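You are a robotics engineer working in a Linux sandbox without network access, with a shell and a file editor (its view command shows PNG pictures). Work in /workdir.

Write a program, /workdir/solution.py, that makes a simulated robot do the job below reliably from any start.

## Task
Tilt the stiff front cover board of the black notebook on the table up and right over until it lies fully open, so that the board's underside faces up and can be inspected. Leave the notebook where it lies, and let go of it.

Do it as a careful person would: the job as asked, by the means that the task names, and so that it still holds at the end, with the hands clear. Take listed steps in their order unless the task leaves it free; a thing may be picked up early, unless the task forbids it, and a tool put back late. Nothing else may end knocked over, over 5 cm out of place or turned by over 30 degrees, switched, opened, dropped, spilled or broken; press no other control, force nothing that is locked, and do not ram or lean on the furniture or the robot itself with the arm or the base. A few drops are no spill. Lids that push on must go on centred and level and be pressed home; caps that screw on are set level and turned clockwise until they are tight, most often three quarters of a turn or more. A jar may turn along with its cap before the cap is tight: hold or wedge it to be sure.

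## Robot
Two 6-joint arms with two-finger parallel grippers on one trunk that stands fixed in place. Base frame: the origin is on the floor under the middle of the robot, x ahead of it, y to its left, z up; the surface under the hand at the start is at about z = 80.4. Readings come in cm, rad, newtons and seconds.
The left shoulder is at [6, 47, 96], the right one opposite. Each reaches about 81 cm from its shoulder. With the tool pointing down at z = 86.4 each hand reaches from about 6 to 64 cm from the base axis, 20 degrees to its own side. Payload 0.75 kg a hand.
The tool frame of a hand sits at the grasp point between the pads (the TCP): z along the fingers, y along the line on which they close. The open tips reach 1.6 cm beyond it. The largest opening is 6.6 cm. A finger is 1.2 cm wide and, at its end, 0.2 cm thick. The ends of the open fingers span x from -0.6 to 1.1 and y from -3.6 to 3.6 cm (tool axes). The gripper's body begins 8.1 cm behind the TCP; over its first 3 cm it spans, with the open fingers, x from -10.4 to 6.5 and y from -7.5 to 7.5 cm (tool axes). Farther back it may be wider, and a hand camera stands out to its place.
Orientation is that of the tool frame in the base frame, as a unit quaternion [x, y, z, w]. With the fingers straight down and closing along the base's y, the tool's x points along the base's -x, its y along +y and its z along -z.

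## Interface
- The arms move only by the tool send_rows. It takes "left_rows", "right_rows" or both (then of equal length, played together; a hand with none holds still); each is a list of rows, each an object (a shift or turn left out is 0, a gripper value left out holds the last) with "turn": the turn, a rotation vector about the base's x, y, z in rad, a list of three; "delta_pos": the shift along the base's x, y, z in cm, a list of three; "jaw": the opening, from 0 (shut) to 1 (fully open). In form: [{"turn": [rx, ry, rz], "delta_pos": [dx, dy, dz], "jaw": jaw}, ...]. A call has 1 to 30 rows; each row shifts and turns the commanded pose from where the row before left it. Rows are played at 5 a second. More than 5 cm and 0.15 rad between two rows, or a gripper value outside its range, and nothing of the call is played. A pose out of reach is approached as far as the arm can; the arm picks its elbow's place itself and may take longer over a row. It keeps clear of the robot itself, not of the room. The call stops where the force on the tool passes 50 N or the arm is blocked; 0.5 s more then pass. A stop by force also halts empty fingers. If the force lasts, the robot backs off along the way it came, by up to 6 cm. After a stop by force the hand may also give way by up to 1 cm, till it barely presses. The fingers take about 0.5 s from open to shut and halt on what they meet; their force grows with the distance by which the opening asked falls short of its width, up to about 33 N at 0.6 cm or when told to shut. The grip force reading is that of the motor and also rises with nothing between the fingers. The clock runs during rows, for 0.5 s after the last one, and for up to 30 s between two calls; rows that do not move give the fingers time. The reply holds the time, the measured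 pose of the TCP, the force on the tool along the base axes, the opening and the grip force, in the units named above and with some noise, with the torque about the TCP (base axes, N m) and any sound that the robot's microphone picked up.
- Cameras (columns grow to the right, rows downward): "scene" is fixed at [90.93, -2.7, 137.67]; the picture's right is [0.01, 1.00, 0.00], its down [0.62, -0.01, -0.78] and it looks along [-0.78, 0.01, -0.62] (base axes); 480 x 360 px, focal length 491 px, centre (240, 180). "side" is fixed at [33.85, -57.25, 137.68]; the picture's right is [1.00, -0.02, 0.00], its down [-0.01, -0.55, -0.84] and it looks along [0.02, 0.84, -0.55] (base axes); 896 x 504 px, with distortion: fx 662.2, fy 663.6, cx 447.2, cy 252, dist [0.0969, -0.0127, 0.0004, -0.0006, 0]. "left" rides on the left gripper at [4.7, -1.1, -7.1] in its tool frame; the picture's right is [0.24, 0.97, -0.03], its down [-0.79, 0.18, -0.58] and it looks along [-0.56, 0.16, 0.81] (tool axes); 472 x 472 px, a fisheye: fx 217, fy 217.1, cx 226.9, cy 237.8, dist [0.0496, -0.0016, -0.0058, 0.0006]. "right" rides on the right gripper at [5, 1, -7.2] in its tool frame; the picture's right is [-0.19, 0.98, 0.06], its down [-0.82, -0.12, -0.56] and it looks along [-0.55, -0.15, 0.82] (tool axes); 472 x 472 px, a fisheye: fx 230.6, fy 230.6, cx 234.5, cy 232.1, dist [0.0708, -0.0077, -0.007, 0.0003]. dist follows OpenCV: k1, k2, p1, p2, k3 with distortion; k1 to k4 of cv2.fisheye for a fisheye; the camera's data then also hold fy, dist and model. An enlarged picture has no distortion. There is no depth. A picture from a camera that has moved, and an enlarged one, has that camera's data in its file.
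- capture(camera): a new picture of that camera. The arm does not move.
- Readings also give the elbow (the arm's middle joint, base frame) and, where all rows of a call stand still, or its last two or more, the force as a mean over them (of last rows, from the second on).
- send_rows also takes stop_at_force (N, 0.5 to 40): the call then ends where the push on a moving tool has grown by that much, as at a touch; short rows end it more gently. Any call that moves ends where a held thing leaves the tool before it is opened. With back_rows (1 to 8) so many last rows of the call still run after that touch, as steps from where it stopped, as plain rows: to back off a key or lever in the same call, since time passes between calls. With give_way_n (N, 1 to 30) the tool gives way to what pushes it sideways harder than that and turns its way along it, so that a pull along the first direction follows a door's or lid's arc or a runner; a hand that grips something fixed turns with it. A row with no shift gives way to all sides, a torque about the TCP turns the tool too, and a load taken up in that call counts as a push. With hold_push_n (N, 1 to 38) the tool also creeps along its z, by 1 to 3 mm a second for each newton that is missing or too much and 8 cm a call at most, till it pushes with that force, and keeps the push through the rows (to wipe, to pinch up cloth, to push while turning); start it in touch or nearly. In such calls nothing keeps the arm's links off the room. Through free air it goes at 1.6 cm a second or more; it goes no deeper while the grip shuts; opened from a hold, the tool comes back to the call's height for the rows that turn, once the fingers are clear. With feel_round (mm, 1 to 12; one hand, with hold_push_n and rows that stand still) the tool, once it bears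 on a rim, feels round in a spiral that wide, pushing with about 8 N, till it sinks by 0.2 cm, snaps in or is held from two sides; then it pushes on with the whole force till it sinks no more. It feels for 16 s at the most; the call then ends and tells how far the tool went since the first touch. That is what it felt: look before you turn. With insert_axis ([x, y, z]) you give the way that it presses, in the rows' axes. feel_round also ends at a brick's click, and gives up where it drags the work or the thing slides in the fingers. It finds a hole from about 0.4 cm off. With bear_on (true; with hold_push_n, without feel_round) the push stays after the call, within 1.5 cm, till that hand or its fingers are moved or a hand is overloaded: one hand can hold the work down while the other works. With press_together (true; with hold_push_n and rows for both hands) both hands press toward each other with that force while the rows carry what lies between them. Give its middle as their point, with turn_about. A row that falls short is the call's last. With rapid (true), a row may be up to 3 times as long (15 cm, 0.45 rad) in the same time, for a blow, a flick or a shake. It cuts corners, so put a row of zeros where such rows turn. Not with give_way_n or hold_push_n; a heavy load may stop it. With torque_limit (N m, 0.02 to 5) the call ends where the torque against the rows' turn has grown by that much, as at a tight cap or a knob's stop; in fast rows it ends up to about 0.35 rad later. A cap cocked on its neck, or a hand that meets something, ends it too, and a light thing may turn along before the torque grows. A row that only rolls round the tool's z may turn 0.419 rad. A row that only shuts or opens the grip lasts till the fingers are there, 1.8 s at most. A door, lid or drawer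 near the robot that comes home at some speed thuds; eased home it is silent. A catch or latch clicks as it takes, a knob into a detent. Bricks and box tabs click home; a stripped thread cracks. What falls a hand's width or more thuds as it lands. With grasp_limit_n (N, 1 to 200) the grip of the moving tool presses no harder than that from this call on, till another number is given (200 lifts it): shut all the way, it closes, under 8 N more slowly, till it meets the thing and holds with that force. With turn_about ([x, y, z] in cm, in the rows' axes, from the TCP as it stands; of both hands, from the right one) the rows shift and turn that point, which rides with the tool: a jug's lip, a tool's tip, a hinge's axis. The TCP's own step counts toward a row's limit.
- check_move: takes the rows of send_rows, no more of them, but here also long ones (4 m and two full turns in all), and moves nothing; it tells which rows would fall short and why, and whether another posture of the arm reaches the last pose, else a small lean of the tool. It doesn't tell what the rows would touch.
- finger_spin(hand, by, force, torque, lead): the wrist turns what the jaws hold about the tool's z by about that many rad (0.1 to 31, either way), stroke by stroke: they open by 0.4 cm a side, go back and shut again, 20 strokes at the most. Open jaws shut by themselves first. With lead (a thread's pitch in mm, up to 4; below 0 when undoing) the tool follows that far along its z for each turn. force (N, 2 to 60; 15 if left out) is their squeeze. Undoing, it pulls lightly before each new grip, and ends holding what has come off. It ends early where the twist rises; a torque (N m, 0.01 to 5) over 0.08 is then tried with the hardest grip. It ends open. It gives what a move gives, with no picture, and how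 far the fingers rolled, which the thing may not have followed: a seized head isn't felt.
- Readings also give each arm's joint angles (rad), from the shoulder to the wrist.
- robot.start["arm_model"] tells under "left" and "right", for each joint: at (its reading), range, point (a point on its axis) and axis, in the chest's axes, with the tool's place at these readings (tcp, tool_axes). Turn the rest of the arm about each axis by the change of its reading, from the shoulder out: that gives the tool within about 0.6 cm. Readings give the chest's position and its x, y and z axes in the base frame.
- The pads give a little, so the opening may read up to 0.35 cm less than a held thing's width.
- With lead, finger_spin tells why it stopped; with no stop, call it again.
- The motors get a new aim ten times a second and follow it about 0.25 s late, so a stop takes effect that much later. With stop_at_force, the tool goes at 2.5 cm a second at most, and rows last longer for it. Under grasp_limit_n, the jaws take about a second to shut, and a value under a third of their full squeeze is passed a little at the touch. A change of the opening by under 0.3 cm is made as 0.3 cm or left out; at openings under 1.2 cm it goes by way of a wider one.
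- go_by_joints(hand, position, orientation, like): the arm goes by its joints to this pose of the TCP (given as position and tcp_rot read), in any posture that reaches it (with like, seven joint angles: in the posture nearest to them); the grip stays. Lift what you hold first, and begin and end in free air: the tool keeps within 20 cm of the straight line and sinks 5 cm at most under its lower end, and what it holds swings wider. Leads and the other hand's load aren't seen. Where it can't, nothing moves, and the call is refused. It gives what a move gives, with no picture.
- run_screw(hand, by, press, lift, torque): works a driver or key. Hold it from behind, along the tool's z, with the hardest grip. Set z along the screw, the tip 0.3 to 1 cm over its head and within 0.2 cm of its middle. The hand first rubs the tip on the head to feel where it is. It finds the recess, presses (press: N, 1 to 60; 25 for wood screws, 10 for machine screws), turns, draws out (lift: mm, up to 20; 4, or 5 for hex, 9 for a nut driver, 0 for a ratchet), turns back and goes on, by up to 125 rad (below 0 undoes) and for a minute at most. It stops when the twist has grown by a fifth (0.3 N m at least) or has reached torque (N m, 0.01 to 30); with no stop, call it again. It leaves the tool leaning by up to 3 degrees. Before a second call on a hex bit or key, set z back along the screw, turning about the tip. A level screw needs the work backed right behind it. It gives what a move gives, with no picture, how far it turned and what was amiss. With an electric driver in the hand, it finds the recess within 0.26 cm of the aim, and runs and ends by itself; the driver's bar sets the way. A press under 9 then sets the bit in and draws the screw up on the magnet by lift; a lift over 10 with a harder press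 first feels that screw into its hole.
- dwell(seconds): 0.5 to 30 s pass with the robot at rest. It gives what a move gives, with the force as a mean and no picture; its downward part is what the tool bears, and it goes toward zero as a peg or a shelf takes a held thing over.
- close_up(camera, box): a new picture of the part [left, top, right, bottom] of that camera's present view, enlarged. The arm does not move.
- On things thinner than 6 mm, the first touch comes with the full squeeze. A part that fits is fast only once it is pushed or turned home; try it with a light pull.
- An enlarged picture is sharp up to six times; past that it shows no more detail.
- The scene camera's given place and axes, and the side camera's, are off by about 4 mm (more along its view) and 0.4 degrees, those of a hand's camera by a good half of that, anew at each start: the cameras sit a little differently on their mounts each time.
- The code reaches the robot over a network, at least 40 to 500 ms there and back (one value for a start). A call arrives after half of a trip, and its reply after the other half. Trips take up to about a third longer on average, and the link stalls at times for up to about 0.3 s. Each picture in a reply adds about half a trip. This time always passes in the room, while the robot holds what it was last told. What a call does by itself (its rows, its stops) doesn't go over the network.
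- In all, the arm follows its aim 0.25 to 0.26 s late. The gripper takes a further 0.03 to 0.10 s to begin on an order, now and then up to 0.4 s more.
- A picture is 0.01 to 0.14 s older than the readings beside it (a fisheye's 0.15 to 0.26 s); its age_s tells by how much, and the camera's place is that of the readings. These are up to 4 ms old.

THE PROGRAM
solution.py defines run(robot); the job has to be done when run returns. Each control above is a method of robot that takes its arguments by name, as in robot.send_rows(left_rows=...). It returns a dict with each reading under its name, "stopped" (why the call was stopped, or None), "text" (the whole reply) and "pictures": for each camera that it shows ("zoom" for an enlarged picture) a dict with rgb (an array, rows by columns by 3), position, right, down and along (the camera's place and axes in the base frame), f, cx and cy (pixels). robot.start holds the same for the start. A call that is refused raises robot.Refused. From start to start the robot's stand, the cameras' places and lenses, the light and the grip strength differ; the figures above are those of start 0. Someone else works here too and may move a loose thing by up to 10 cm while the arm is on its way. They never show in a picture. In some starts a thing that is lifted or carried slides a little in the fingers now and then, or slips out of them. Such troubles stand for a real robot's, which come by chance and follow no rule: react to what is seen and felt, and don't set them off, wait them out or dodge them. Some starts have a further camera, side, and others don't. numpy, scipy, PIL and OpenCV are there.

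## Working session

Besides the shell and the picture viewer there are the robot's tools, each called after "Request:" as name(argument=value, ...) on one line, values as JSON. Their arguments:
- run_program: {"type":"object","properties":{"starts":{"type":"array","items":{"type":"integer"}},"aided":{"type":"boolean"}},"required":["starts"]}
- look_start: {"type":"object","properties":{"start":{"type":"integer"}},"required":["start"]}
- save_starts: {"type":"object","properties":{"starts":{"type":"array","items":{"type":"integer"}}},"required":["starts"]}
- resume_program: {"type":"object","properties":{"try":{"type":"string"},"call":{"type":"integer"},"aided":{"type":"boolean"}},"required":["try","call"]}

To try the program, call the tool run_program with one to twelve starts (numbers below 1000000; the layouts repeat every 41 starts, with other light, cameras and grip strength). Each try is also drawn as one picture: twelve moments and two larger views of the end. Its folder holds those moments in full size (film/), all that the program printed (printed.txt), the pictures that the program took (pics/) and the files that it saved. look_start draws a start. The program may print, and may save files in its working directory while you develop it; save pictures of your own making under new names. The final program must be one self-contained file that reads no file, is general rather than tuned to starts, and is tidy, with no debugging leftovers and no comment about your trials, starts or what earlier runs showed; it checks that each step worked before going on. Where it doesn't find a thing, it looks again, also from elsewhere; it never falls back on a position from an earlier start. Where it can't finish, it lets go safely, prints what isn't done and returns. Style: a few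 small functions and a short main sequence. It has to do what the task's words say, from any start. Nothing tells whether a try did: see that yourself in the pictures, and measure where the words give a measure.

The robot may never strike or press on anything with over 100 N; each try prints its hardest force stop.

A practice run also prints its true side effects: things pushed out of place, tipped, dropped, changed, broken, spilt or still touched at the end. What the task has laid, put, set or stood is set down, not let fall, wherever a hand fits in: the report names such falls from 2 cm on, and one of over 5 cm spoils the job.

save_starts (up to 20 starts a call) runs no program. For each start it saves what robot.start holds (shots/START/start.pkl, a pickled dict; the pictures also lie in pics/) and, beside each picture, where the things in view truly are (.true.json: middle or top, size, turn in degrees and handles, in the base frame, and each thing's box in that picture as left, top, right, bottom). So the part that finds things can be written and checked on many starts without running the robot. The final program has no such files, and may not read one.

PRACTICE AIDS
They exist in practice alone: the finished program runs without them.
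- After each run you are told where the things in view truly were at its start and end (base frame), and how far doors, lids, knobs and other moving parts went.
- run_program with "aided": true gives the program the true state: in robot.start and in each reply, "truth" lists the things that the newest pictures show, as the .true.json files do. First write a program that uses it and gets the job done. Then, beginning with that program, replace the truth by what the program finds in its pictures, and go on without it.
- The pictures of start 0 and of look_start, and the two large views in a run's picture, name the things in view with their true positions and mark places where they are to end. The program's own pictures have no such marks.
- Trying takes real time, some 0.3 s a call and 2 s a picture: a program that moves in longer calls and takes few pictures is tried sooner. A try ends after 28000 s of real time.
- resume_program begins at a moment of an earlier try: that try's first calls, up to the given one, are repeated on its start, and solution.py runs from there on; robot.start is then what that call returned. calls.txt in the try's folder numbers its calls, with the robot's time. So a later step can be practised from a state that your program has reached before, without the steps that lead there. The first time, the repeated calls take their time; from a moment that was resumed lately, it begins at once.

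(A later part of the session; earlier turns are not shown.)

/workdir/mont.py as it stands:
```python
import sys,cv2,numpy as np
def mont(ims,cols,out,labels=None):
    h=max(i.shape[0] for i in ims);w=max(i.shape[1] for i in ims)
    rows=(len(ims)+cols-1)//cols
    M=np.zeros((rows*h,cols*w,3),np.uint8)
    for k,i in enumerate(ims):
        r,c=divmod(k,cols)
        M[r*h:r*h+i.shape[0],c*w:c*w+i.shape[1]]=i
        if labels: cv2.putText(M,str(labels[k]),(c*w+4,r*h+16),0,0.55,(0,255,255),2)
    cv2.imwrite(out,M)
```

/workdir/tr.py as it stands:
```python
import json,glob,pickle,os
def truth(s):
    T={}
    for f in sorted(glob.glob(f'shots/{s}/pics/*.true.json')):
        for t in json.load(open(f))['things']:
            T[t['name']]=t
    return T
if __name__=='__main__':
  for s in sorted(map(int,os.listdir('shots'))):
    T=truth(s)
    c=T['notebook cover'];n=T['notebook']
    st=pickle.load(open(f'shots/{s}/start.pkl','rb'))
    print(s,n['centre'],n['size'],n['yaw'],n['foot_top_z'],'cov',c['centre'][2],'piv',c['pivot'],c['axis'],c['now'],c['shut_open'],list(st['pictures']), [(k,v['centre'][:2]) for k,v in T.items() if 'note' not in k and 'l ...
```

Request:
run_program(starts=[0,1], aided=true)

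```text
start 0: the program ran to its end; ended at 1 s after 4 calls; force stops 0; side effects: none; picture: runs/003_start0/film.png
truly, at the start (base frame, cm): notebook cover middle [40.0, -0.1, 81.6], turned to -0.0 degrees (shut 0.0, open 180.0); notebook middle [40.0, -0.1, 81.0], turned -177.0 degrees; jewelry box lid middle [57.6, -31.5, 87.4], turned to -0.0 degrees (shut 0.0, open 102.0); jewelry box middle [57.7, -31.5, 83.5], turned 97.0 degrees; red bangle middle [60.7, 21.4, 81.1], turned 93.0 degrees
truly, at the end (base frame, cm): notebook cover middle [40.0, -0.1, 81.6], turned to -0.0 degrees (shut 0.0, open 180.0); notebook middle [40.0, -0.1, 81.0], turned -177.0 degrees; jewelry box lid middle [57.6, -31.5, 87.4], turned to -0.0 degrees (shut 0.0, open 102.0); jewelry box middle [57.7, -31.5, 83.5], turned 97.0 degrees; red bangle middle [60.7, 21.4, 81.1], turned 93.0 degrees
truly, parts that move: notebook cover turns from 0 (shut) to 180 (open) degrees: -0 at the start, -0 to -0 on the way, -0 at the end; jewelry box lid turns from 0 (shut) to 102 (open) degrees: -0 at the start, -0 to -0 on the way, -0 at the end
[{'name': 'notebook cover', 'centre': [40.0, -0.1, 81.6], 'moves': 'turns', 'axis': [-0.04, 1.0, 0.0], 'pivot': [47.7, 0.2, 81.5], 'now': -0.0, 'shut_open': [0.0, 180.0]}, {'name': 'notebook', 'centre': [40.0, -0.1, 81.0], 'size': [15.5, 21.0, 1.1], 'yaw': -177.0, 'tilt': 0, 'foot_top_z': [80.4, 81.5]}, {'name': 'jewelry box lid', 'centre': [57.6, -31.5, 87.4], 'handles': [[48.5, -32.7, 87.4]], 'moves': 'turns', 'axis': [-0.13, 0.99, 0.0], 'pivot': [65.4, -30.5, 86.6], 'now': -0.0, 'shut_open': [0.0, 102.0]}, {'name': 'jewelry box', 'centre': [57.7, -31.5, 83.5], 'size': [22.7, 15.4, 6.2], 'yaw': 97.0, 'tilt': 0, 'foot_top_z':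 [80.4, 86.6]}, {'name': 'red bangle', 'centre': [60.7, 21.4, 81.1], 'size': [9.6, 9.6, 1.7], 'yaw': 93.0, 'tilt': 0, 'foot_top_z': [80.2, 81.9]}]
['Refused', 'start']
7.43 times; it has an f, cx and cy of its own
{'position': array([ 33.85, -57.25, 137.68]), 'right': array([ 0.9997, -0.0234,  0.    ]), 'down': array([-0.0128, -0.548 , -0.8364]), 'along': array([ 0.0196,  0.8362, -0.5481]), 'f': 4919.4, 'cx': 596.7, 'cy': -1280.0, 'age_s': 0.028, 'rgb': (506, 896, 3)}
7.34 times; it has an f, cx and cy of its own
{'position': array([ 33.85, -57.25, 137.68]), 'right': array([ 0.9997, -0.0234,  0.    ]), 'down': array([-0.0128, -0.548 , -0.8364]), 'along': array([ 0.0196,  0.8362, -0.5481]), 'f': 4862.6, 'cx': -457.9, 'cy': -1194.2, 'age_s': 0.048, 'rgb': (506, 896, 3)}
4.80 times; it has an f, cx and cy of its own
{'position': array([ 90.93,  -2.7 , 137.67]), 'right': array([0.0106, 0.9999, 0.    ]), 'down': array([ 0.6242, -0.0066, -0.7812]), 'along': array([-0.7812,  0.0083, -0.6243]), 'f': 2356.5, 'cx': 504.0, 'cy': -50.4, 'age_s': 0.037, 'rgb': (360, 480, 3)}
4.80 times; it has an f, cx and cy of its own
{'position': array([ 90.93,  -2.7 , 137.67]), 'right': array([0.0106, 0.9999, 0.    ]), 'down': array([ 0.6242, -0.0066, -0.7812]), 'along': array([-0.7812,  0.0083, -0.6243]), 'f': 2356.5, 'cx': 513.6, 'cy': -424.8, 'age_s': 0.037, 'rgb': (360, 480, 3)}

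start 1: the program crashed; ended at 0 s after 3 calls; force stops 0; side effects: none; picture: runs/003_start1/film.png
truly, at the start (base frame, cm): notebook cover middle [31.5, -0.1, 73.1], turned to -0.0 degrees (shut 0.0, open 180.0); notebook middle [31.5, -0.1, 72.5], turned -173.0 degrees; red bangle middle [48.8, 20.6, 72.6], turned 97.0 degrees; jewelry box lid middle [52.5, -30.9, 78.3], turned to -0.0 degrees (shut 0.0, open 102.0); jewelry box middle [52.6, -30.9, 74.8], turned 82.0 degrees; gray sock middle [67.8, 3.8, 72.8], its own corners (two of the hem, then the upper outer ends) [[82.7, -6.7, 73.1], [70.4, 11.2, 72.8], [50.7, 9.4, 72.8], [51.5, 2.8, 73.1]], the middle of its top edge [73.4, 1.8, 72.3], 100% lying open
truly, at the end (base frame, cm): notebook cover middle [31.5, -0.1, 73.1], turned to -0.0 degrees (shut 0.0, open 180.0); notebook middle [31.5, -0.1, 72.5], turned -173.0 degrees; red bangle middle [48.8, 20.6, 72.6], turned 97.0 degrees; jewelry box lid middle [52.5, -30.9, 78.3], turned to -0.0 degrees (shut 0.0, open 102.0); jewelry box middle [52.6, -30.9, 74.8], turned 82.0 degrees; gray sock middle [67.8, 3.8, 72.8], its own corners (two of the hem, then the upper outer ends) [[82.7, -6.7, 73.1], [70.4, 11.2, 72.8], [50.7, 9.4, 72.8], [51.5, 2.8, 73.1]], the middle of its top edge [73.4, 1.8, 72.3], 100% lying open
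truly, parts that move: notebook cover turns from 0 (shut) to 180 (open) degrees: -0 at the start, -0 to -0 on the way, -0 at the end; jewelry box lid turns from 0 (shut) to 102 (open) degrees: -0 at the start, -0 to -0 on the way, -0 at the end
[{'name': 'notebook cover', 'centre': [31.5, -0.1, 73.1], 'moves': 'turns', 'axis': [-0.12, 0.99, 0.0], 'pivot': [38.6, 0.7, 73.1], 'now': -0.0, 'shut_open': [0.0, 180.0]}, {'name': 'notebook', 'centre': [31.5, -0.1, 72.5], 'size': [14.3, 19.4, 1.0], 'yaw': -173.0, 'tilt': 0, 'foot_top_z': [72.0, 73.0]}, {'name': 'red bangle', 'centre': [48.8, 20.6, 72.6], 'size': [8.7, 8.7, 1.6], 'yaw': 97.0, 'tilt': 0, 'foot_top_z': [71.8, 73.4]}, {'name': 'jewelry box lid', 'centre': [52.5, -30.9, 78.3], 'handles': [[44.3, -29.8, 78.3]], 'moves': 'turns', 'axis': [0.13, 0.99, 0.0], 'pivot': [59.6, -31.9, 77.6], 'now': -0.0, 'shut_open': [0.0, 102.0]}, {'name': 'jewelry box', 'centre': [52.6, -30.9, 74.8], 'size': [20.5, 14.0, 5.6], 'yaw': 82.0, 'tilt': 0, 'foot_top_z': [72.0, 77.6]}, {'name': 'gray sock', 'centre': [67.8, 3.8, 72.8], 'corners': [[51.5, 2.8, 73.1], [82.7, -6.7, 73.1], [82.2, -1.5, 73.1], [50.7, 9.4, 72.8]], 'top_z': 74.2, 'own_corners': [[82.7, -6.7, 73.1], [70.4, 11.2, 72.8], [50.7, 9.4, 72.8], [51.5, 2.8, 73.1]], 'lies_open': 1.0, 'neck': [73.4, 1.8, 72.3]}]
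['Refused', 'start']
7.27 times; it has an f, cx and cy of its own
{'position': array([ 81.71,  22.43, 122.93]), 'right': array([-0.3468,  0.9379,  0.    ]), 'down': array([ 0.502 ,  0.1856, -0.8447]), 'along': array([-0.7923, -0.293 , -0.5353]), 'f': 5006.9, 'cx': -26.5, 'cy': -431.3, 'age_s': 0.081, 'rgb': (506, 896, 3)}
7.36 times; it has an f, cx and cy of its own
{'position': array([ 81.71,  22.43, 122.93]), 'right': array([-0.3468,  0.9379,  0.    ]), 'down': array([ 0.502 ,  0.1856, -0.8447]), 'along': array([-0.7923, -0.293 , -0.5353]), 'f': 5073.0, 'cx': 136.8, 'cy': -1129.2, 'age_s': 0.088, 'rgb': (506, 896, 3)}
Traceback (most recent call last):
  File "solution.py", line 17, in run
    r=robot.close_up(camera=cam,box=[int(x-50),int(y-35),int(x+50),int(y+35)])
Refused: 371 is not a number from 0 to 360
```

```bash
cd /workdir; ls -R runs/003_start0 | head -50; cat runs/003_start0/calls.txt; python3 -c "
from mont import *
import glob
F=sorted(glob.glob('runs/003_start0/pics/*zoom*.png'))+sorted(glob.glob('runs/003_start1/pics/*zoom*.png'))
print(F)
mont([np.uint8(255*(cv2.imread(f)/255.)**0.6) for f in F],2,'my/z.png')"
```

```text
runs/003_start0:
calls.txt
film
film.png
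pics
printed.txt
solution.py

runs/003_start0/film:
00_0s.png
01_0s.png
02_0s.png
03_0s.png
04_0s.png
05_0s.png
06_1s.png
07_1s.png
08_1s.png
09_1s.png
10_1s.png
11_1s.png

runs/003_start0/pics:
000_left.json
000_left.png
000_right.json
000_right.png
000_scene.json
000_scene.png
000_side.json
000_side.png
001_zoom.json
001_zoom.png
002_zoom.json
002_zoom.png
003_zoom.json
003_zoom.png
004_zoom.json
004_zoom.png
1 0.1 s close_up
2 0.3 s close_up
3 0.6 s close_up
4 0.8 s close_up
['runs/003_start0/pics/001_zoom.png', 'runs/003_start0/pics/002_zoom.png', 'runs/003_start0/pics/003_zoom.png', 'runs/003_start0/pics/004_zoom.png', 'runs/003_start1/pics/001_zoom.png', 'runs/003_start1/pics/002_zoom.png']
```

View /workdir/my/z.png

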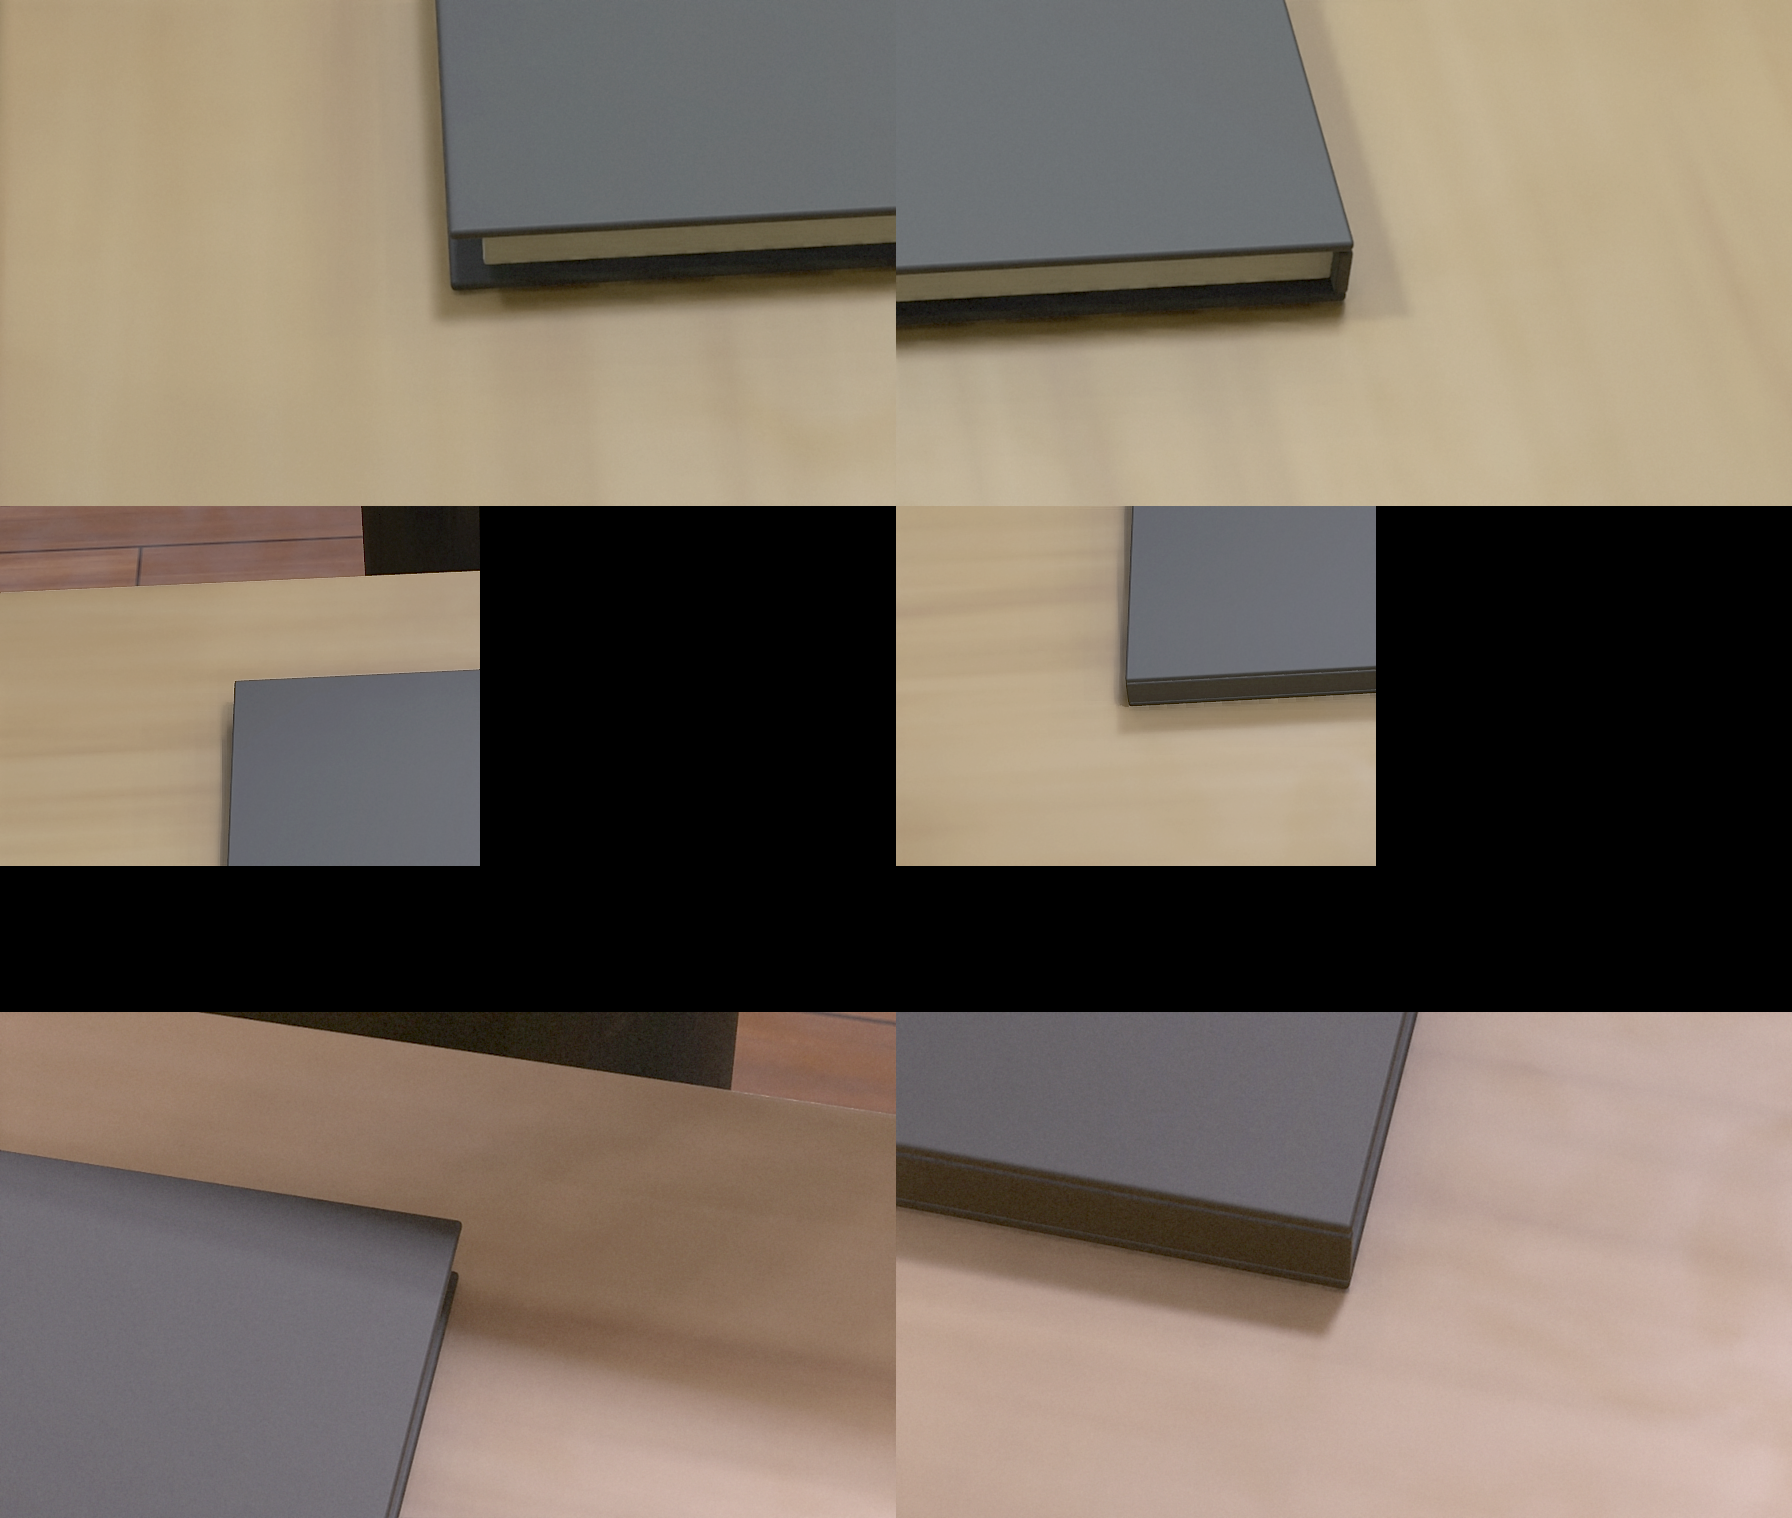

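Request:
save_starts(starts=[40,41,43,84,125,166,42,48,54,73,1000,1001,1002,1003,1004,1005,1006,1007,1008,1009])

```text
shots/40: start.pkl, pics/000_scene.true.json, pics/000_right.true.json, pics/000_left.true.json, pics/000_side.true.json
shots/41: start.pkl, pics/000_scene.true.json, pics/000_right.true.json, pics/000_left.true.json, pics/000_side.true.json
shots/43: start.pkl, pics/000_scene.true.json, pics/000_right.true.json, pics/000_left.true.json, pics/000_side.true.json
shots/84: start.pkl, pics/000_scene.true.json, pics/000_right.true.json, pics/000_left.true.json, pics/000_side.true.json
shots/125: start.pkl, pics/000_scene.true.json, pics/000_right.true.json, pics/000_left.true.json, pics/000_side.true.json
shots/166: start.pkl, pics/000_scene.true.json, pics/000_right.true.json, pics/000_left.true.json, pics/000_side.true.json
shots/42: start.pkl, pics/000_scene.true.json, pics/000_right.true.json, pics/000_left.true.json, pics/000_side.true.json
shots/48: start.pkl, pics/000_scene.true.json, pics/000_right.true.json, pics/000_left.true.json, pics/000_side.true.json
shots/54: start.pkl, pics/000_scene.true.json, pics/000_right.true.json, pics/000_left.true.json, pics/000_side.true.json
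shots/73: start.pkl, pics/000_scene.true.json, pics/000_right.true.json, pics/000_left.true.json, pics/000_side.true.json
shots/1000: start.pkl, pics/000_scene.true.json, pics/000_right.true.json, pics/000_left.true.json, pics/000_side.true.json
shots/1001: start.pkl, pics/000_scene.true.json, pics/000_right.true.json, pics/000_left.true.json, pics/000_side.true.json
shots/1002: start.pkl, pics/000_scene.true.json, pics/000_right.true.json, pics/000_left.true.json, pics/000_side.true.json
shots/1003: start.pkl, pics/000_scene.true.json, pics/000_right.true.json, pics/000_left.true.json, pics/000_side.true.json
shots/1004: start.pkl, pics/000_scene.true.json, pics/000_right.true.json, pics/000_left.true.json, pics/000_side.true.json
shots/1005: start.pkl, pics/000_scene.true.json, pics/000_right.true.json, pics/000_left.true.json, pics/000_side.true.json
shots/1006: start.pkl, pics/000_scene.true.json, pics/000_right.true.json, pics/000_left.true.json, pics/000_side.true.json
shots/1007: start.pkl, pics/000_scene.true.json, pics/000_right.true.json, pics/000_left.true.json, pics/000_side.true.json
shots/1008: start.pkl, pics/000_scene.true.json, pics/000_right.true.json, pics/000_left.true.json, pics/000_side.true.json
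shots/1009: start.pkl, pics/000_scene.true.json, pics/000_right.true.json, pics/000_left.true.json, pics/000_side.true.json
```

```bash
cd /workdir; python3 tr.py | tail -20 | cut -c1-230; cat > geo.py <<'E'
import numpy as np,cv2,pickle
from tr import truth
def project(p,X):
    d=np.asarray(X,float)-p['position']
    x,y,z=d@np.array(p['right']),d@np.array(p['down']),d@np.array(p['along'])
    r=np.hypot(x,y)+1e-9
    k=p.get('dist')
    if p.get('model')=='fisheye':
        t=np.arctan2(r,z); s=t*(1+k[0]*t**2+k[1]*t**4+k[2]*t**6+k[3]*t**8)/r
        a,b=x*s,y*s
    else:
        a,b=x/z,y/z
        if k is not None:
            q=a*a+b*b; g=1+k[0]*q+k[1]*q*q+k[4]*q**3
            a,b=a*g+2*k[2]*a*b+k[3]*(q+2*a*a),b*g+k[2]*(q+2*b*b)+2*k[3]*a*b
    return np.stack([p['cx']+p['f']*a,p['cy']+p.get('fy',p['f'])*b],-1)
def load(s): return pickle.load(open(f'shots/{s}/start.pkl','rb'))
def tbook(T):
    c=T['notebook cover'];n=T['notebook']
    d=np.array(c['pivot'])-c['centre']
    yaw=np.arctan2(-c['axis'][0],c['axis'][1])
    return np.array([c['centre'][0],c['centre'][1],c['centre'][2]+.1,yaw,n['size'][0],n['size'][1]])
def outline(b,n=20,dz=0):
    u=np.array([np.cos(b[3]),np.sin(b[3]),0]);v=np.array([-u[1],u[0],0])
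    C=[b[:3]+[0,0,dz]+a*u*b[4]/2+c*v*b[5]/2 for a,c in((-1,-1),(1,-1),(1,1),(-1,1))]
    return np.concatenate([np.linspace(C[i],C[(i+1)%4],n) for i in range(4)])
E
python3 -c "
from geo import *
from mont import mont
ims=[];L=[]
for s in [0,1,2,7,8,13]:
    st=load(s);b=tbook(truth(s))
    for c in('left','right'):
        p=st['pictures'][c];im=p['rgb'][:,:,::-1].copy()
        cv2.polylines(im,[np.int32(project(p,outline(b))*16)],True,(0,0,255),1,16,4)
        ims.append(im);L.append(f'{s} {c}')
mont(ims,4,'my/h.png',L)
import os
for s in sorted(map(int,os.listdir('shots'))):
    st=load(s);print(s,st['left_position'],st['right_position'],st['left_tcp_rot'],st['chest position'],st['pictures']['scene']['position'],st['pictures']['scene']['f'],st['pictures']['scene'].get('model'),st['pictures']['left']['f'],st['arm_model']['left']['point'][1])
"
```

```text
40 [33.8, -2.4, 74.5] [13.7, 18.6, 1.0] 179.0 [74.0, 75.0] cov 75.1 piv [40.7, -2.6, 75.0] [0.02, 1.0, 0.0] -0.0 [0.0, 180.0] ['scene', 'right', 'left', 'side'] [('jewelry box', [46.8, -31.9]), ('red bangle', [54.1, 15.9]), ('gray
41 [40.0, -0.2, 81.0] [15.5, 21.0, 1.1] -177.0 [80.4, 81.5] cov 81.6 piv [47.7, 0.2, 81.5] [-0.04, 1.0, 0.0] -0.0 [0.0, 180.0] ['scene', 'right', 'left', 'side'] [('jewelry box', [57.6, -31.5]), ('red bangle', [60.7, 21.4])]
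42 [31.5, -0.2, 72.5] [14.3, 19.4, 1.0] -173.0 [72.0, 73.0] cov 73.1 piv [38.6, 0.7, 73.1] [-0.12, 0.99, 0.0] -0.0 [0.0, 180.0] ['scene', 'right', 'left', 'side'] [('red bangle', [48.8, 20.6]), ('jewelry box', [52.5, -30.9]), ('gr
43 [40.4, 67.4, 77.0] [15.9, 21.6, 1.1] -179.0 [76.4, 77.5] cov 77.7 piv [48.4, 67.5, 77.6] [-0.01, 1.0, 0.0] -0.0 [0.0, 180.0] ['scene', 'right', 'left', 'side'] [('jewelry box', [56.5, 37.2])]
48 [30.8, 2.2, 74.8] [15.6, 21.1, 1.1] -174.0 [74.3, 75.4] cov 75.5 piv [38.6, 3.1, 75.4] [-0.11, 0.99, 0.0] -0.0 [0.0, 180.0] ['scene', 'right', 'left', 'side'] [('red bangle', [48.8, 23.5]), ('jewelry box', [46.5, -29.1]), ('gra
54 [31.7, -4.0, 73.3] [13.7, 18.5, 1.0] 175.0 [72.9, 73.8] cov 73.9 piv [38.5, -4.5, 73.8] [0.08, 1.0, 0.0] -0.0 [0.0, 180.0] ['scene', 'right', 'left', 'side'] [('jewelry box', [46.4, -31.7]), ('red bangle', [52.7, 13.0]), ('gray
73 [33.7, -0.3, 72.4] [13.3, 18.0, 0.9] -179.0 [71.9, 72.8] cov 72.9 piv [40.3, -0.2, 72.8] [-0.02, 1.0, 0.0] -0.0 [0.0, 180.0] ['scene', 'right', 'left', 'side'] [('jewelry box', [50.7, -27.9]), ('right table drawer', [34.8, -2.1
84 [40.4, 67.4, 77.0] [15.9, 21.6, 1.1] -179.0 [76.4, 77.5] cov 77.7 piv [48.4, 67.5, 77.6] [-0.01, 1.0, 0.0] -0.0 [0.0, 180.0] ['scene', 'right', 'left', 'side'] [('jewelry box', [56.5, 37.2])]
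125 [40.4, 67.4, 77.0] [15.9, 21.6, 1.1] -179.0 [76.4, 77.5] cov 77.7 piv [48.3, 67.5, 77.6] [-0.01, 1.0, 0.0] -0.0 [0.0, 180.0] ['scene', 'right', 'left', 'side'] [('jewelry box', [56.4, 37.2])]
166 [40.4, 67.4, 77.0] [15.9, 21.6, 1.1] -179.0 [76.4, 77.5] cov 77.7 piv [48.3, 67.5, 77.6] [-0.01, 1.0, 0.0] -0.0 [0.0, 180.0] ['scene', 'right', 'left', 'side'] [('jewelry box', [56.4, 37.2])]
1000 [39.7, 6.7, 75.6] [16.1, 21.8, 1.1] -176.0 [75.1, 76.2] cov 76.3 piv [47.7, 7.3, 76.2] [-0.08, 1.0, 0.0] -0.0 [0.0, 180.0] ['scene', 'right', 'left', 'side'] [('jewelry box', [56.4, -21.4]), ('red bangle', [58.4, 27.4]), ('ri
1001 [33.9, 10.8, 76.9] [15.0, 20.4, 1.0] -180.0 [76.4, 77.4] cov 77.5 piv [41.4, 10.8, 77.5] [0.0, 1.0, 0.0] -0.0 [0.0, 180.0] ['scene', 'right', 'left', 'side'] [('red bangle', [54.2, 30.2]), ('jewelry box', [48.1, -19.0])]
1002 [37.3, 4.6, 74.6] [15.5, 21.0, 1.1] -177.0 [74.1, 75.2] cov 75.3 piv [45.1, 5.1, 75.2] [-0.06, 1.0, 0.0] -0.0 [0.0, 180.0] ['scene', 'right', 'left', 'side'] [('jewelry box', [53.6, -21.0]), ('red bangle', [56.2, 24.9])]
1003 [33.2, 5.3, 75.7] [15.4, 20.8, 1.1] -174.0 [75.1, 76.2] cov 76.3 piv [40.9, 6.2, 76.2] [-0.11, 0.99, 0.0] -0.0 [0.0, 180.0] ['scene', 'right', 'left', 'side'] [('jewelry box', [54.9, -27.7]), ('red bangle', [51.2, 26.6]), ('g
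1004 [41.8, -2.6, 82.1] [16.7, 22.7, 1.2] 174.0 [81.5, 82.7] cov 82.8 piv [50.2, -3.5, 82.7] [0.1, 0.99, 0.0] -0.0 [0.0, 180.0] ['scene', 'right', 'left', 'side'] [('jewelry box', [55.9, -41.9]), ('red bangle', [66.0, 16.1])]
1005 [33.5, -0.7, 73.2] [14.3, 19.3, 1.0] 179.0 [72.7, 73.7] cov 73.8 piv [40.7, -0.8, 73.7] [0.01, 1.0, 0.0] -0.0 [0.0, 180.0] ['scene', 'right', 'left', 'side'] [('red bangle', [53.4, 17.8]), ('jewelry box', [49.5, -29.4]), ('gr
1006 [43.4, -1.3, 85.0] [17.3, 23.5, 1.2] 174.0 [84.4, 85.6] cov 85.7 piv [52.0, -2.3, 85.6] [0.1, 0.99, 0.0] -0.0 [0.0, 180.0] ['scene', 'right', 'left', 'side'] [('jewelry box', [57.2, -35.1]), ('red bangle', [68.0, 17.6])]
1007 [40.0, 0.0, 82.7] [16.8, 22.7, 1.2] 178.0 [82.1, 83.2] cov 83.4 piv [48.4, -0.2, 83.3] [0.03, 1.0, 0.0] -0.0 [0.0, 180.0] ['scene', 'right', 'left', 'side'] [('jewelry box', [55.6, -32.8]), ('right table drawer', [40.7, -2.1]
1008 [37.1, 1.0, 73.6] [13.9, 18.8, 1.0] 175.0 [73.1, 74.1] cov 74.2 piv [44.0, 0.4, 74.1] [0.09, 1.0, 0.0] -0.0 [0.0, 180.0] ['scene', 'right', 'left', 'side'] [('jewelry box', [49.8, -32.5]), ('red bangle', [58.4, 17.9]), ('righ
1009 [43.9, 4.2, 83.2] [16.5, 22.4, 1.2] -177.0 [82.6, 83.7] cov 83.9 piv [52.1, 4.6, 83.8] [-0.05, 1.0, 0.0] -0.0 [0.0, 180.0] ['scene', 'right', 'left', 'side'] [('red bangle', [65.2, 26.6]), ('right table drawer', [50.7, 2.4])]
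0 [26.9, 10.9, 106.32] [32.39, -14.46, 105.44] [0.0, 1.0, 0.007, -0.004] [0.01, -0.02, 96.0] [ 90.93  -2.7  137.67] 490.9 None 217.0 [6.0, 47.0, 0.0]
1 [36.99, 19.6, 99.61] [33.26, -12.04, 98.77] [0.0, 1.0, 0.005, -0.005] [0.0, 0.0, 96.0] [ -8.95  40.58 134.06] 494.5 None 243.9 [6.0, 47.0, 0.0]
2 [34.19, 39.3, 109.14] [35.32, 1.14, 95.75] [0.001, 1.0, 0.002, -0.004] [-0.01, -0.01, 96.0] [ 86.64  71.14 153.5 ] 491.8 None 215.0 [6.0, 47.0, 0.0]
3 [28.31, 6.39, 105.48] [40.94, -22.78, 99.3] [-0.001, 1.0, 0.007, -0.004] [-0.02, -0.0, 96.0] [ 88.77 -46.96 170.08] 494.5 None 226.0 [6.0, 47.0, 0.0]
4 [32.7, 13.63, 101.73] [33.73, -10.62, 101.67] [0.001, 1.0, 0.005, -0.003] [0.01, -0.01, 96.0] [ 84.87 -16.39 142.89] 494.5 None 235.9 [6.0, 47.0, 0.0]
5 [29.62, 19.56, 113.17] [27.86, -8.17, 105.31] [-0.001, 1.0, 0.004, -0.003] [0.01, 0.0, 95.99] [ 81.97  -5.28 149.88] 477.2 None 218.3 [6.0, 47.0, 0.0]
6 [33.63, 11.14, 102.39] [31.5, -16.25, 109.04] [0.001, 1.0, 0.006, -0.004] [0.01, -0.0, 96.02] [ 78.89  -5.95 149.63] 463.9 None 231.8 [6.0, 47.0, 0.0]
7 [35.44, 22.3, 105.22] [33.04, -12.65, 99.16] [0.001, 1.0, 0.004, -0.004] [0.01, -0.01, 96.01] [ 85.44   1.34 127.74] 494.5 None 223.6 [6.0, 47.0, 0.0]
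8 [35.51, 22.09, 103.29] [32.66, -13.6, 100.43] [0.001, 1.0, 0.004, -0.004] [-0.0, -0.0, 96.0] [118.1   17.59 163.85] 494.5 None 222.9 [6.0, 47.0, 0.0]
9 [34.71, 6.71, 101.12] [31.18, -16.86, 110.24] [0.0, 1.0, 0.007, -0.006] [0.01, 0.0, 95.98] [ 71.86  23.04 151.41] 494.5 None 239.8 [6.0, 47.0, 0.0]
10 [32.75, 13.58, 103.71] [34.09, -9.49, 103.61] [0.0, 1.0, 0.006, -0.004] [0.0, -0.0, 95.99] [ 86.09  -3.99 144.52] 484.0 None 213.6 [6.0, 47.0, 0.0]
11 [34.36, 8.59, 100.9] [33.8, -24.61, 110.76] [0.002, 1.0, 0.003, -0.004] [-0.01, 0.01, 95.98] [ 79.41 -23.53 152.48] 455.3 None 245.9 [6.0, 47.0, 0.0]
12 [36.13, 21.11, 104.29] [37.6, -18.21, 100.44] [0.001, 1.0, 0.005, -0.005] [-0.0, 0.01, 96.01] [  6.66 -33.29 146.44] 494.5 None 240.0 [6.0, 47.0, 0.0]
13 [34.01, 9.87, 101.47] [42.81, -24.25, 94.02] [0.001, 1.0, 0.005, -0.003] [0.0, -0.01, 96.0] [ 67.34 -11.09 146.22] 483.4 None 235.0 [6.0, 47.0, 0.0]
14 [34.68, 23.48, 106.75] [34.93, -5.51, 98.75] [-0.001, 1.0, 0.004, -0.004] [0.0, -0.01, 95.99] [ 56.06  56.4  134.2 ] 494.5 None 242.9 [6.0, 47.0, 0.0]
15 [36.89, 19.85, 104.22] [33.41, -11.72, 101.52] [0.001, 1.0, 0.003, -0.004] [0.0, 0.01, 96.0] [ 79.44   6.39 134.73] 488.7 None 235.1 [6.0, 47.0, 0.0]
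16 [39.52, 26.14, 97.42] [34.08, -9.64, 103.34] [0.0, 1.0, 0.003, -0.005] [0.02, -0.02, 95.99] [ 73.57  19.31 148.39] 471.8 None 224.1 [6.0, 47.0, 0.0]
17 [41.51, 28.58, 105.37] [35.07, -5.05, 103.05] [0.0, 1.0, 0.003, -0.005] [0.0, -0.02, 96.0] [ 69.86  21.07 148.19] 469.5 None 228.8 [6.0, 47.0, 0.0]
18 [36.11, 21.13, 102.45] [40.28, -10.88, 96.36] [0.0, 1.0, 0.004, -0.005] [0.0, -0.01, 96.0] [ -1.23  34.24 143.62] 494.5 None 231.2 [6.0, 47.0, 0.0]
19 [35.51, 22.09, 100.05] [34.72, -6.61, 99.05] [0.0, 1.0, 0.005, -0.005] [0.0, 0.01, 96.01] [ 83.79  13.95 131.98] 493.0 None 215.9 [6.0, 47.0, 0.0]
20 [33.42, 11.73, 104.81] [29.87, -19.06, 108.87] [0.001, 1.0, 0.004, -0.004] [0.0, 0.01, 96.0] [ 66.9  -37.49 152.12] 494.5 None 238.6 [6.0, 47.0, 0.0]
21 [32.04, 15.23, 102.44] [39.29, -14.23, 95.76] [0.0, 1.0, 0.005, -0.004] [0.01, 0.01, 96.01] [ -6.97 -38.11 134.31] 494.5 None 238.8 [6.0, 47.0, 0.0]
22 [33.61, 11.17, 104.69] [33.11, -12.64, 104.67] [0.0, 1.0, 0.005, -0.004] [0.0, 0.02, 96.0] [ 96.88   9.17 139.35] 488.2 None 225.8 [6.0, 47.0, 0.0]
23 [27.65, 8.9, 108.21] [32.82, -13.17, 105.39] [0.001, 1.0, 0.005, -0.004] [-0.01, 0.01, 96.02] [ 95.76 -10.7  132.73] 494.5 None 240.9 [6.0, 47.0, 0.0]
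24 [37.2, 18.96, 94.61] [33.56, -11.2, 103.97] [0.0, 1.0, 0.004, -0.005] [-0.02, -0.0, 95.99] [ 89.83  -0.58 125.48] 494.5 None 232.5 [6.0, 47.0, 0.0]
25 [37.2, 19.23, 102.6] [28.25, -6.52, 106.83] [0.0, 1.0, 0.003, -0.003] [-0.01, 0.01, 95.99] [ 85.8   29.86 146.03] 494.5 None 224.9 [6.0, 47.0, 0.0]
26 [35.28, 22.47, 106.96] [33.71, -10.81, 101.75] [0.0, 1.0, 0.005, -0.005] [-0.01, 0.0, 95.99] [ 91.02 -18.39 136.95] 494.5 None 245.5 [6.0, 47.0, 0.0]
27 [32.48, 14.19, 102.09] [31.16, -16.89, 105.47] [-0.001, 1.0, 0.005, -0.004] [0.0, 0.01, 96.02] [ 87.66 -18.9  129.55] 494.5 None 214.0 [6.0, 47.0, 0.0]
28 [27.84, 8.15, 106.22] [27.03, -10.66, 107.97] [0.001, 1.0, 0.005, -0.004] [-0.0, -0.01, 95.99] [ 84.63 -12.01 142.26] 483.6 None 227.7 [6.0, 47.0, 0.0]
29 [31.38, 16.34, 106.18] [34.62, -7.41, 101.17] [0.001, 1.0, 0.003, -0.004] [-0.0, 0.02, 95.98] [ 81.63  10.24 149.97] 467.6 None 235.6 [6.0, 47.0, 0.0]
30 [29.48, 19.63, 112.29] [27.75, -8.51, 109.08] [0.001, 1.0, 0.002, -0.004] [-0.01, 0.01, 95.99] [ 78.43  32.49 147.14] 489.1 None 237.8 [6.0, 47.0, 0.0]
31 [27.01, 10.63, 106.72] [32.43, -14.21, 106.46] [0.0, 1.0, 0.007, -0.003] [-0.02, -0.01, 95.99] [ 87.79  14.65 144.33] 490.0 None 235.3 [6.0, 47.0, 0.0]
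32 [38.23, 16.88, 93.82] [38.33, -16.62, 97.46] [0.001, 1.0, 0.005, -0.004] [-0.02, -0.0, 96.0] [ 81.1    8.55 129.96] 494.5 None 225.9 [6.0, 47.0, 0.0]
33 [33.9, 10.28, 103.51] [37.02, -19.4, 103.58] [0.001, 1.0, 0.005, -0.003] [0.0, 0.0, 96.0] [ 86.93   9.1  146.19] 478.2 None 219.9 [6.0, 47.0, 0.0]
34 [32.77, 13.41, 102.66] [31.38, -16.41, 107.88] [0.0, 1.0, 0.005, -0.004] [-0.0, -0.0, 96.01] [ 93.96  -9.96 137.09] 494.4 None 219.1 [6.0, 47.0, 0.0]
35 [33.59, 11.17, 101.33] [33.6, -11.08, 101.3] [0.0, 1.0, 0.005, -0.004] [0.0, -0.01, 96.01] [ 76.5  -24.83 150.37] 494.5 None 223.3 [6.0, 47.0, 0.0]
36 [31.73, 15.82, 106.42] [28.22, -6.77, 104.11] [0.0, 1.0, 0.005, -0.005] [-0.0, 0.02, 96.0] [ 97.15  16.09 175.95] 494.5 None 234.6 [6.0, 47.0, 0.0]
37 [47.69, 30.31, 95.22] [33.38, -11.82, 100.48] [0.0, 1.0, 0.002, -0.005] [-0.0, -0.01, 95.98] [ 96.77  50.81 164.79] 494.5 None 238.6 [6.0, 47.0, 0.0]
38 [33.09, 12.73, 100.74] [33.12, -12.47, 100.72] [0.0, 1.0, 0.006, -0.003] [0.01, 0.0, 95.99] [ 89.94 -26.36 131.59] 494.5 None 230.8 [6.0, 47.0, 0.0]
39 [32.44, 14.42, 102.53] [27.06, -10.5, 108.42] [0.0, 1.0, 0.005, -0.004] [-0.0, -0.01, 96.0] [ 70.38  25.92 154.16] 494.5 None 219.1 [6.0, 47.0, 0.0]
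40 [34.2, 9.34, 101.72] [39.27, -25.04, 97.44] [0.0, 1.0, 0.007, -0.004] [-0.01, 0.01, 96.0] [ 85.85  -1.92 127.34] 494.5 None 230.5 [6.0, 47.0, 0.0]
41 [31.53, 16.13, 103.59] [33.34, -11.92, 99.72] [0.001, 1.0, 0.006, -0.004] [-0.01, 0.02, 96.01] [ 85.99  32.4  132.62] 494.5 None 225.1 [6.0, 47.0, 0.0]
42 [38.22, 17.0, 96.12] [37.1, -19.32, 101.87] [0.001, 1.0, 0.004, -0.004] [0.0, 0.01, 96.02] [-14.93  40.61 123.18] 494.5 None 211.6 [6.0, 47.0, 0.0]
43 [30.05, 36.65, 107.03] [28.78, 2.87, 95.75] [0.001, 1.0, 0.002, -0.003] [-0.0, 0.0, 95.99] [ 82.17  66.39 158.67] 470.1 None 222.7 [6.0, 47.0, 0.0]
48 [38.74, 15.77, 96.12] [40.46, -10.12, 95.59] [0.0, 1.0, 0.004, -0.004] [-0.01, 0.01, 95.99] [ -5.56  40.23 138.74] 494.5 None 233.4 [6.0, 47.0, 0.0]
54 [34.74, 7.01, 100.03] [47.99, -28.65, 93.3] [0.001, 1.0, 0.006, -0.003] [0.01, -0.0, 96.01] [ 79.5  -41.17 130.23] 494.5 None 223.4 [6.0, 47.0, 0.0]
73 [32.7, 13.7, 100.67] [38.46, -16.19, 92.39] [0.001, 1.0, 0.005, -0.004] [0.02, -0.0, 96.01] [ -5.37 -40.7  133.13] 494.5 None 226.0 [6.0, 47.0, 0.0]
84 [35.79, 44.6, 107.0] [35.35, 0.53, 95.77] [0.002, 1.0, 0.001, -0.004] [-0.0, -0.0, 95.99] [-40.44  80.34 166.23] 494.5 None 233.9 [6.0, 47.0, 0.0]
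125 [38.02, 41.45, 103.02] [28.66, 4.02, 95.78] [0.001, 1.0, 0.001, -0.004] [0.01, 0.01, 96.0] [ 74.18 -16.94 147.82] 494.5 None 224.6 [6.0, 47.0, 0.0]
166 [29.75, 41.05, 107.92] [35.28, 1.83, 95.7] [0.0, 1.0, 0.001, -0.003] [0.02, 0.01, 95.99] [-30.67  24.08 134.02] 456.2 None 246.0 [6.0, 47.0, 0.0]
1000 [37.12, 19.22, 101.36] [34.34, -8.53, 99.34] [0.001, 1.0, 0.004, -0.004] [-0.01, -0.01, 96.0] [102.24  36.4  165.32] 494.5 None 231.8 [6.0, 47.0, 0.0]
1001 [33.47, 29.24, 101.39] [28.89, -2.87, 105.96] [0.0, 1.0, 0.003, -0.003] [-0.0, -0.01, 96.02] [ 78.38  22.44 140.03] 484.1 None 217.1 [6.0, 47.0, 0.0]
1002 [32.31, 14.51, 105.33] [34.19, -9.04, 100.21] [0.0, 1.0, 0.004, -0.004] [-0.01, 0.02, 95.99] [ 68.57  48.59 127.71] 494.5 None 243.0 [6.0, 47.0, 0.0]
1003 [34.88, 23.09, 104.96] [39.76, -12.9, 97.38] [0.0, 1.0, 0.004, -0.004] [0.01, -0.01, 96.0] [-10.78  38.63 137.5 ] 494.5 None 231.9 [6.0, 47.0, 0.0]
1004 [32.75, 13.47, 101.54] [37.23, -19.04, 101.49] [0.001, 1.0, 0.004, -0.004] [-0.02, -0.01, 96.0] [ 88.12  23.02 138.03] 494.5 None 220.4 [6.0, 47.0, 0.0]
1005 [38.48, 16.38, 95.58] [32.12, -14.96, 102.88] [0.001, 1.0, 0.005, -0.004] [-0.0, -0.0, 96.01] [ 78.42   7.28 135.25] 489.1 None 242.0 [6.0, 47.0, 0.0]
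1006 [33.49, 11.46, 104.7] [30.49, -18.13, 107.99] [0.001, 1.0, 0.004, -0.004] [0.01, -0.0, 96.0] [ 99.85  -2.71 135.78] 491.3 None 226.5 [6.0, 47.0, 0.0]
1007 [32.23, 14.65, 102.16] [31.87, -15.38, 102.14] [0.0, 1.0, 0.004, -0.005] [-0.01, 0.01, 96.0] [ 77.29   1.99 154.86] 450.0 None 218.4 [6.0, 47.0, 0.0]
1008 [33.25, 12.16, 102.78] [32.06, -14.94, 103.07] [0.0, 1.0, 0.005, -0.004] [0.0, -0.01, 96.0] [ 74.62  -4.31 142.75] 474.2 None 228.5 [6.0, 47.0, 0.0]
1009 [35.67, 21.93, 102.61] [27.4, -9.41, 109.66] [0.0, 1.0, 0.004, -0.003] [-0.0, 0.01, 96.0] [ 86.57  12.9  150.35] 462.5 None 245.8 [6.0, 47.0, 0.0]
```

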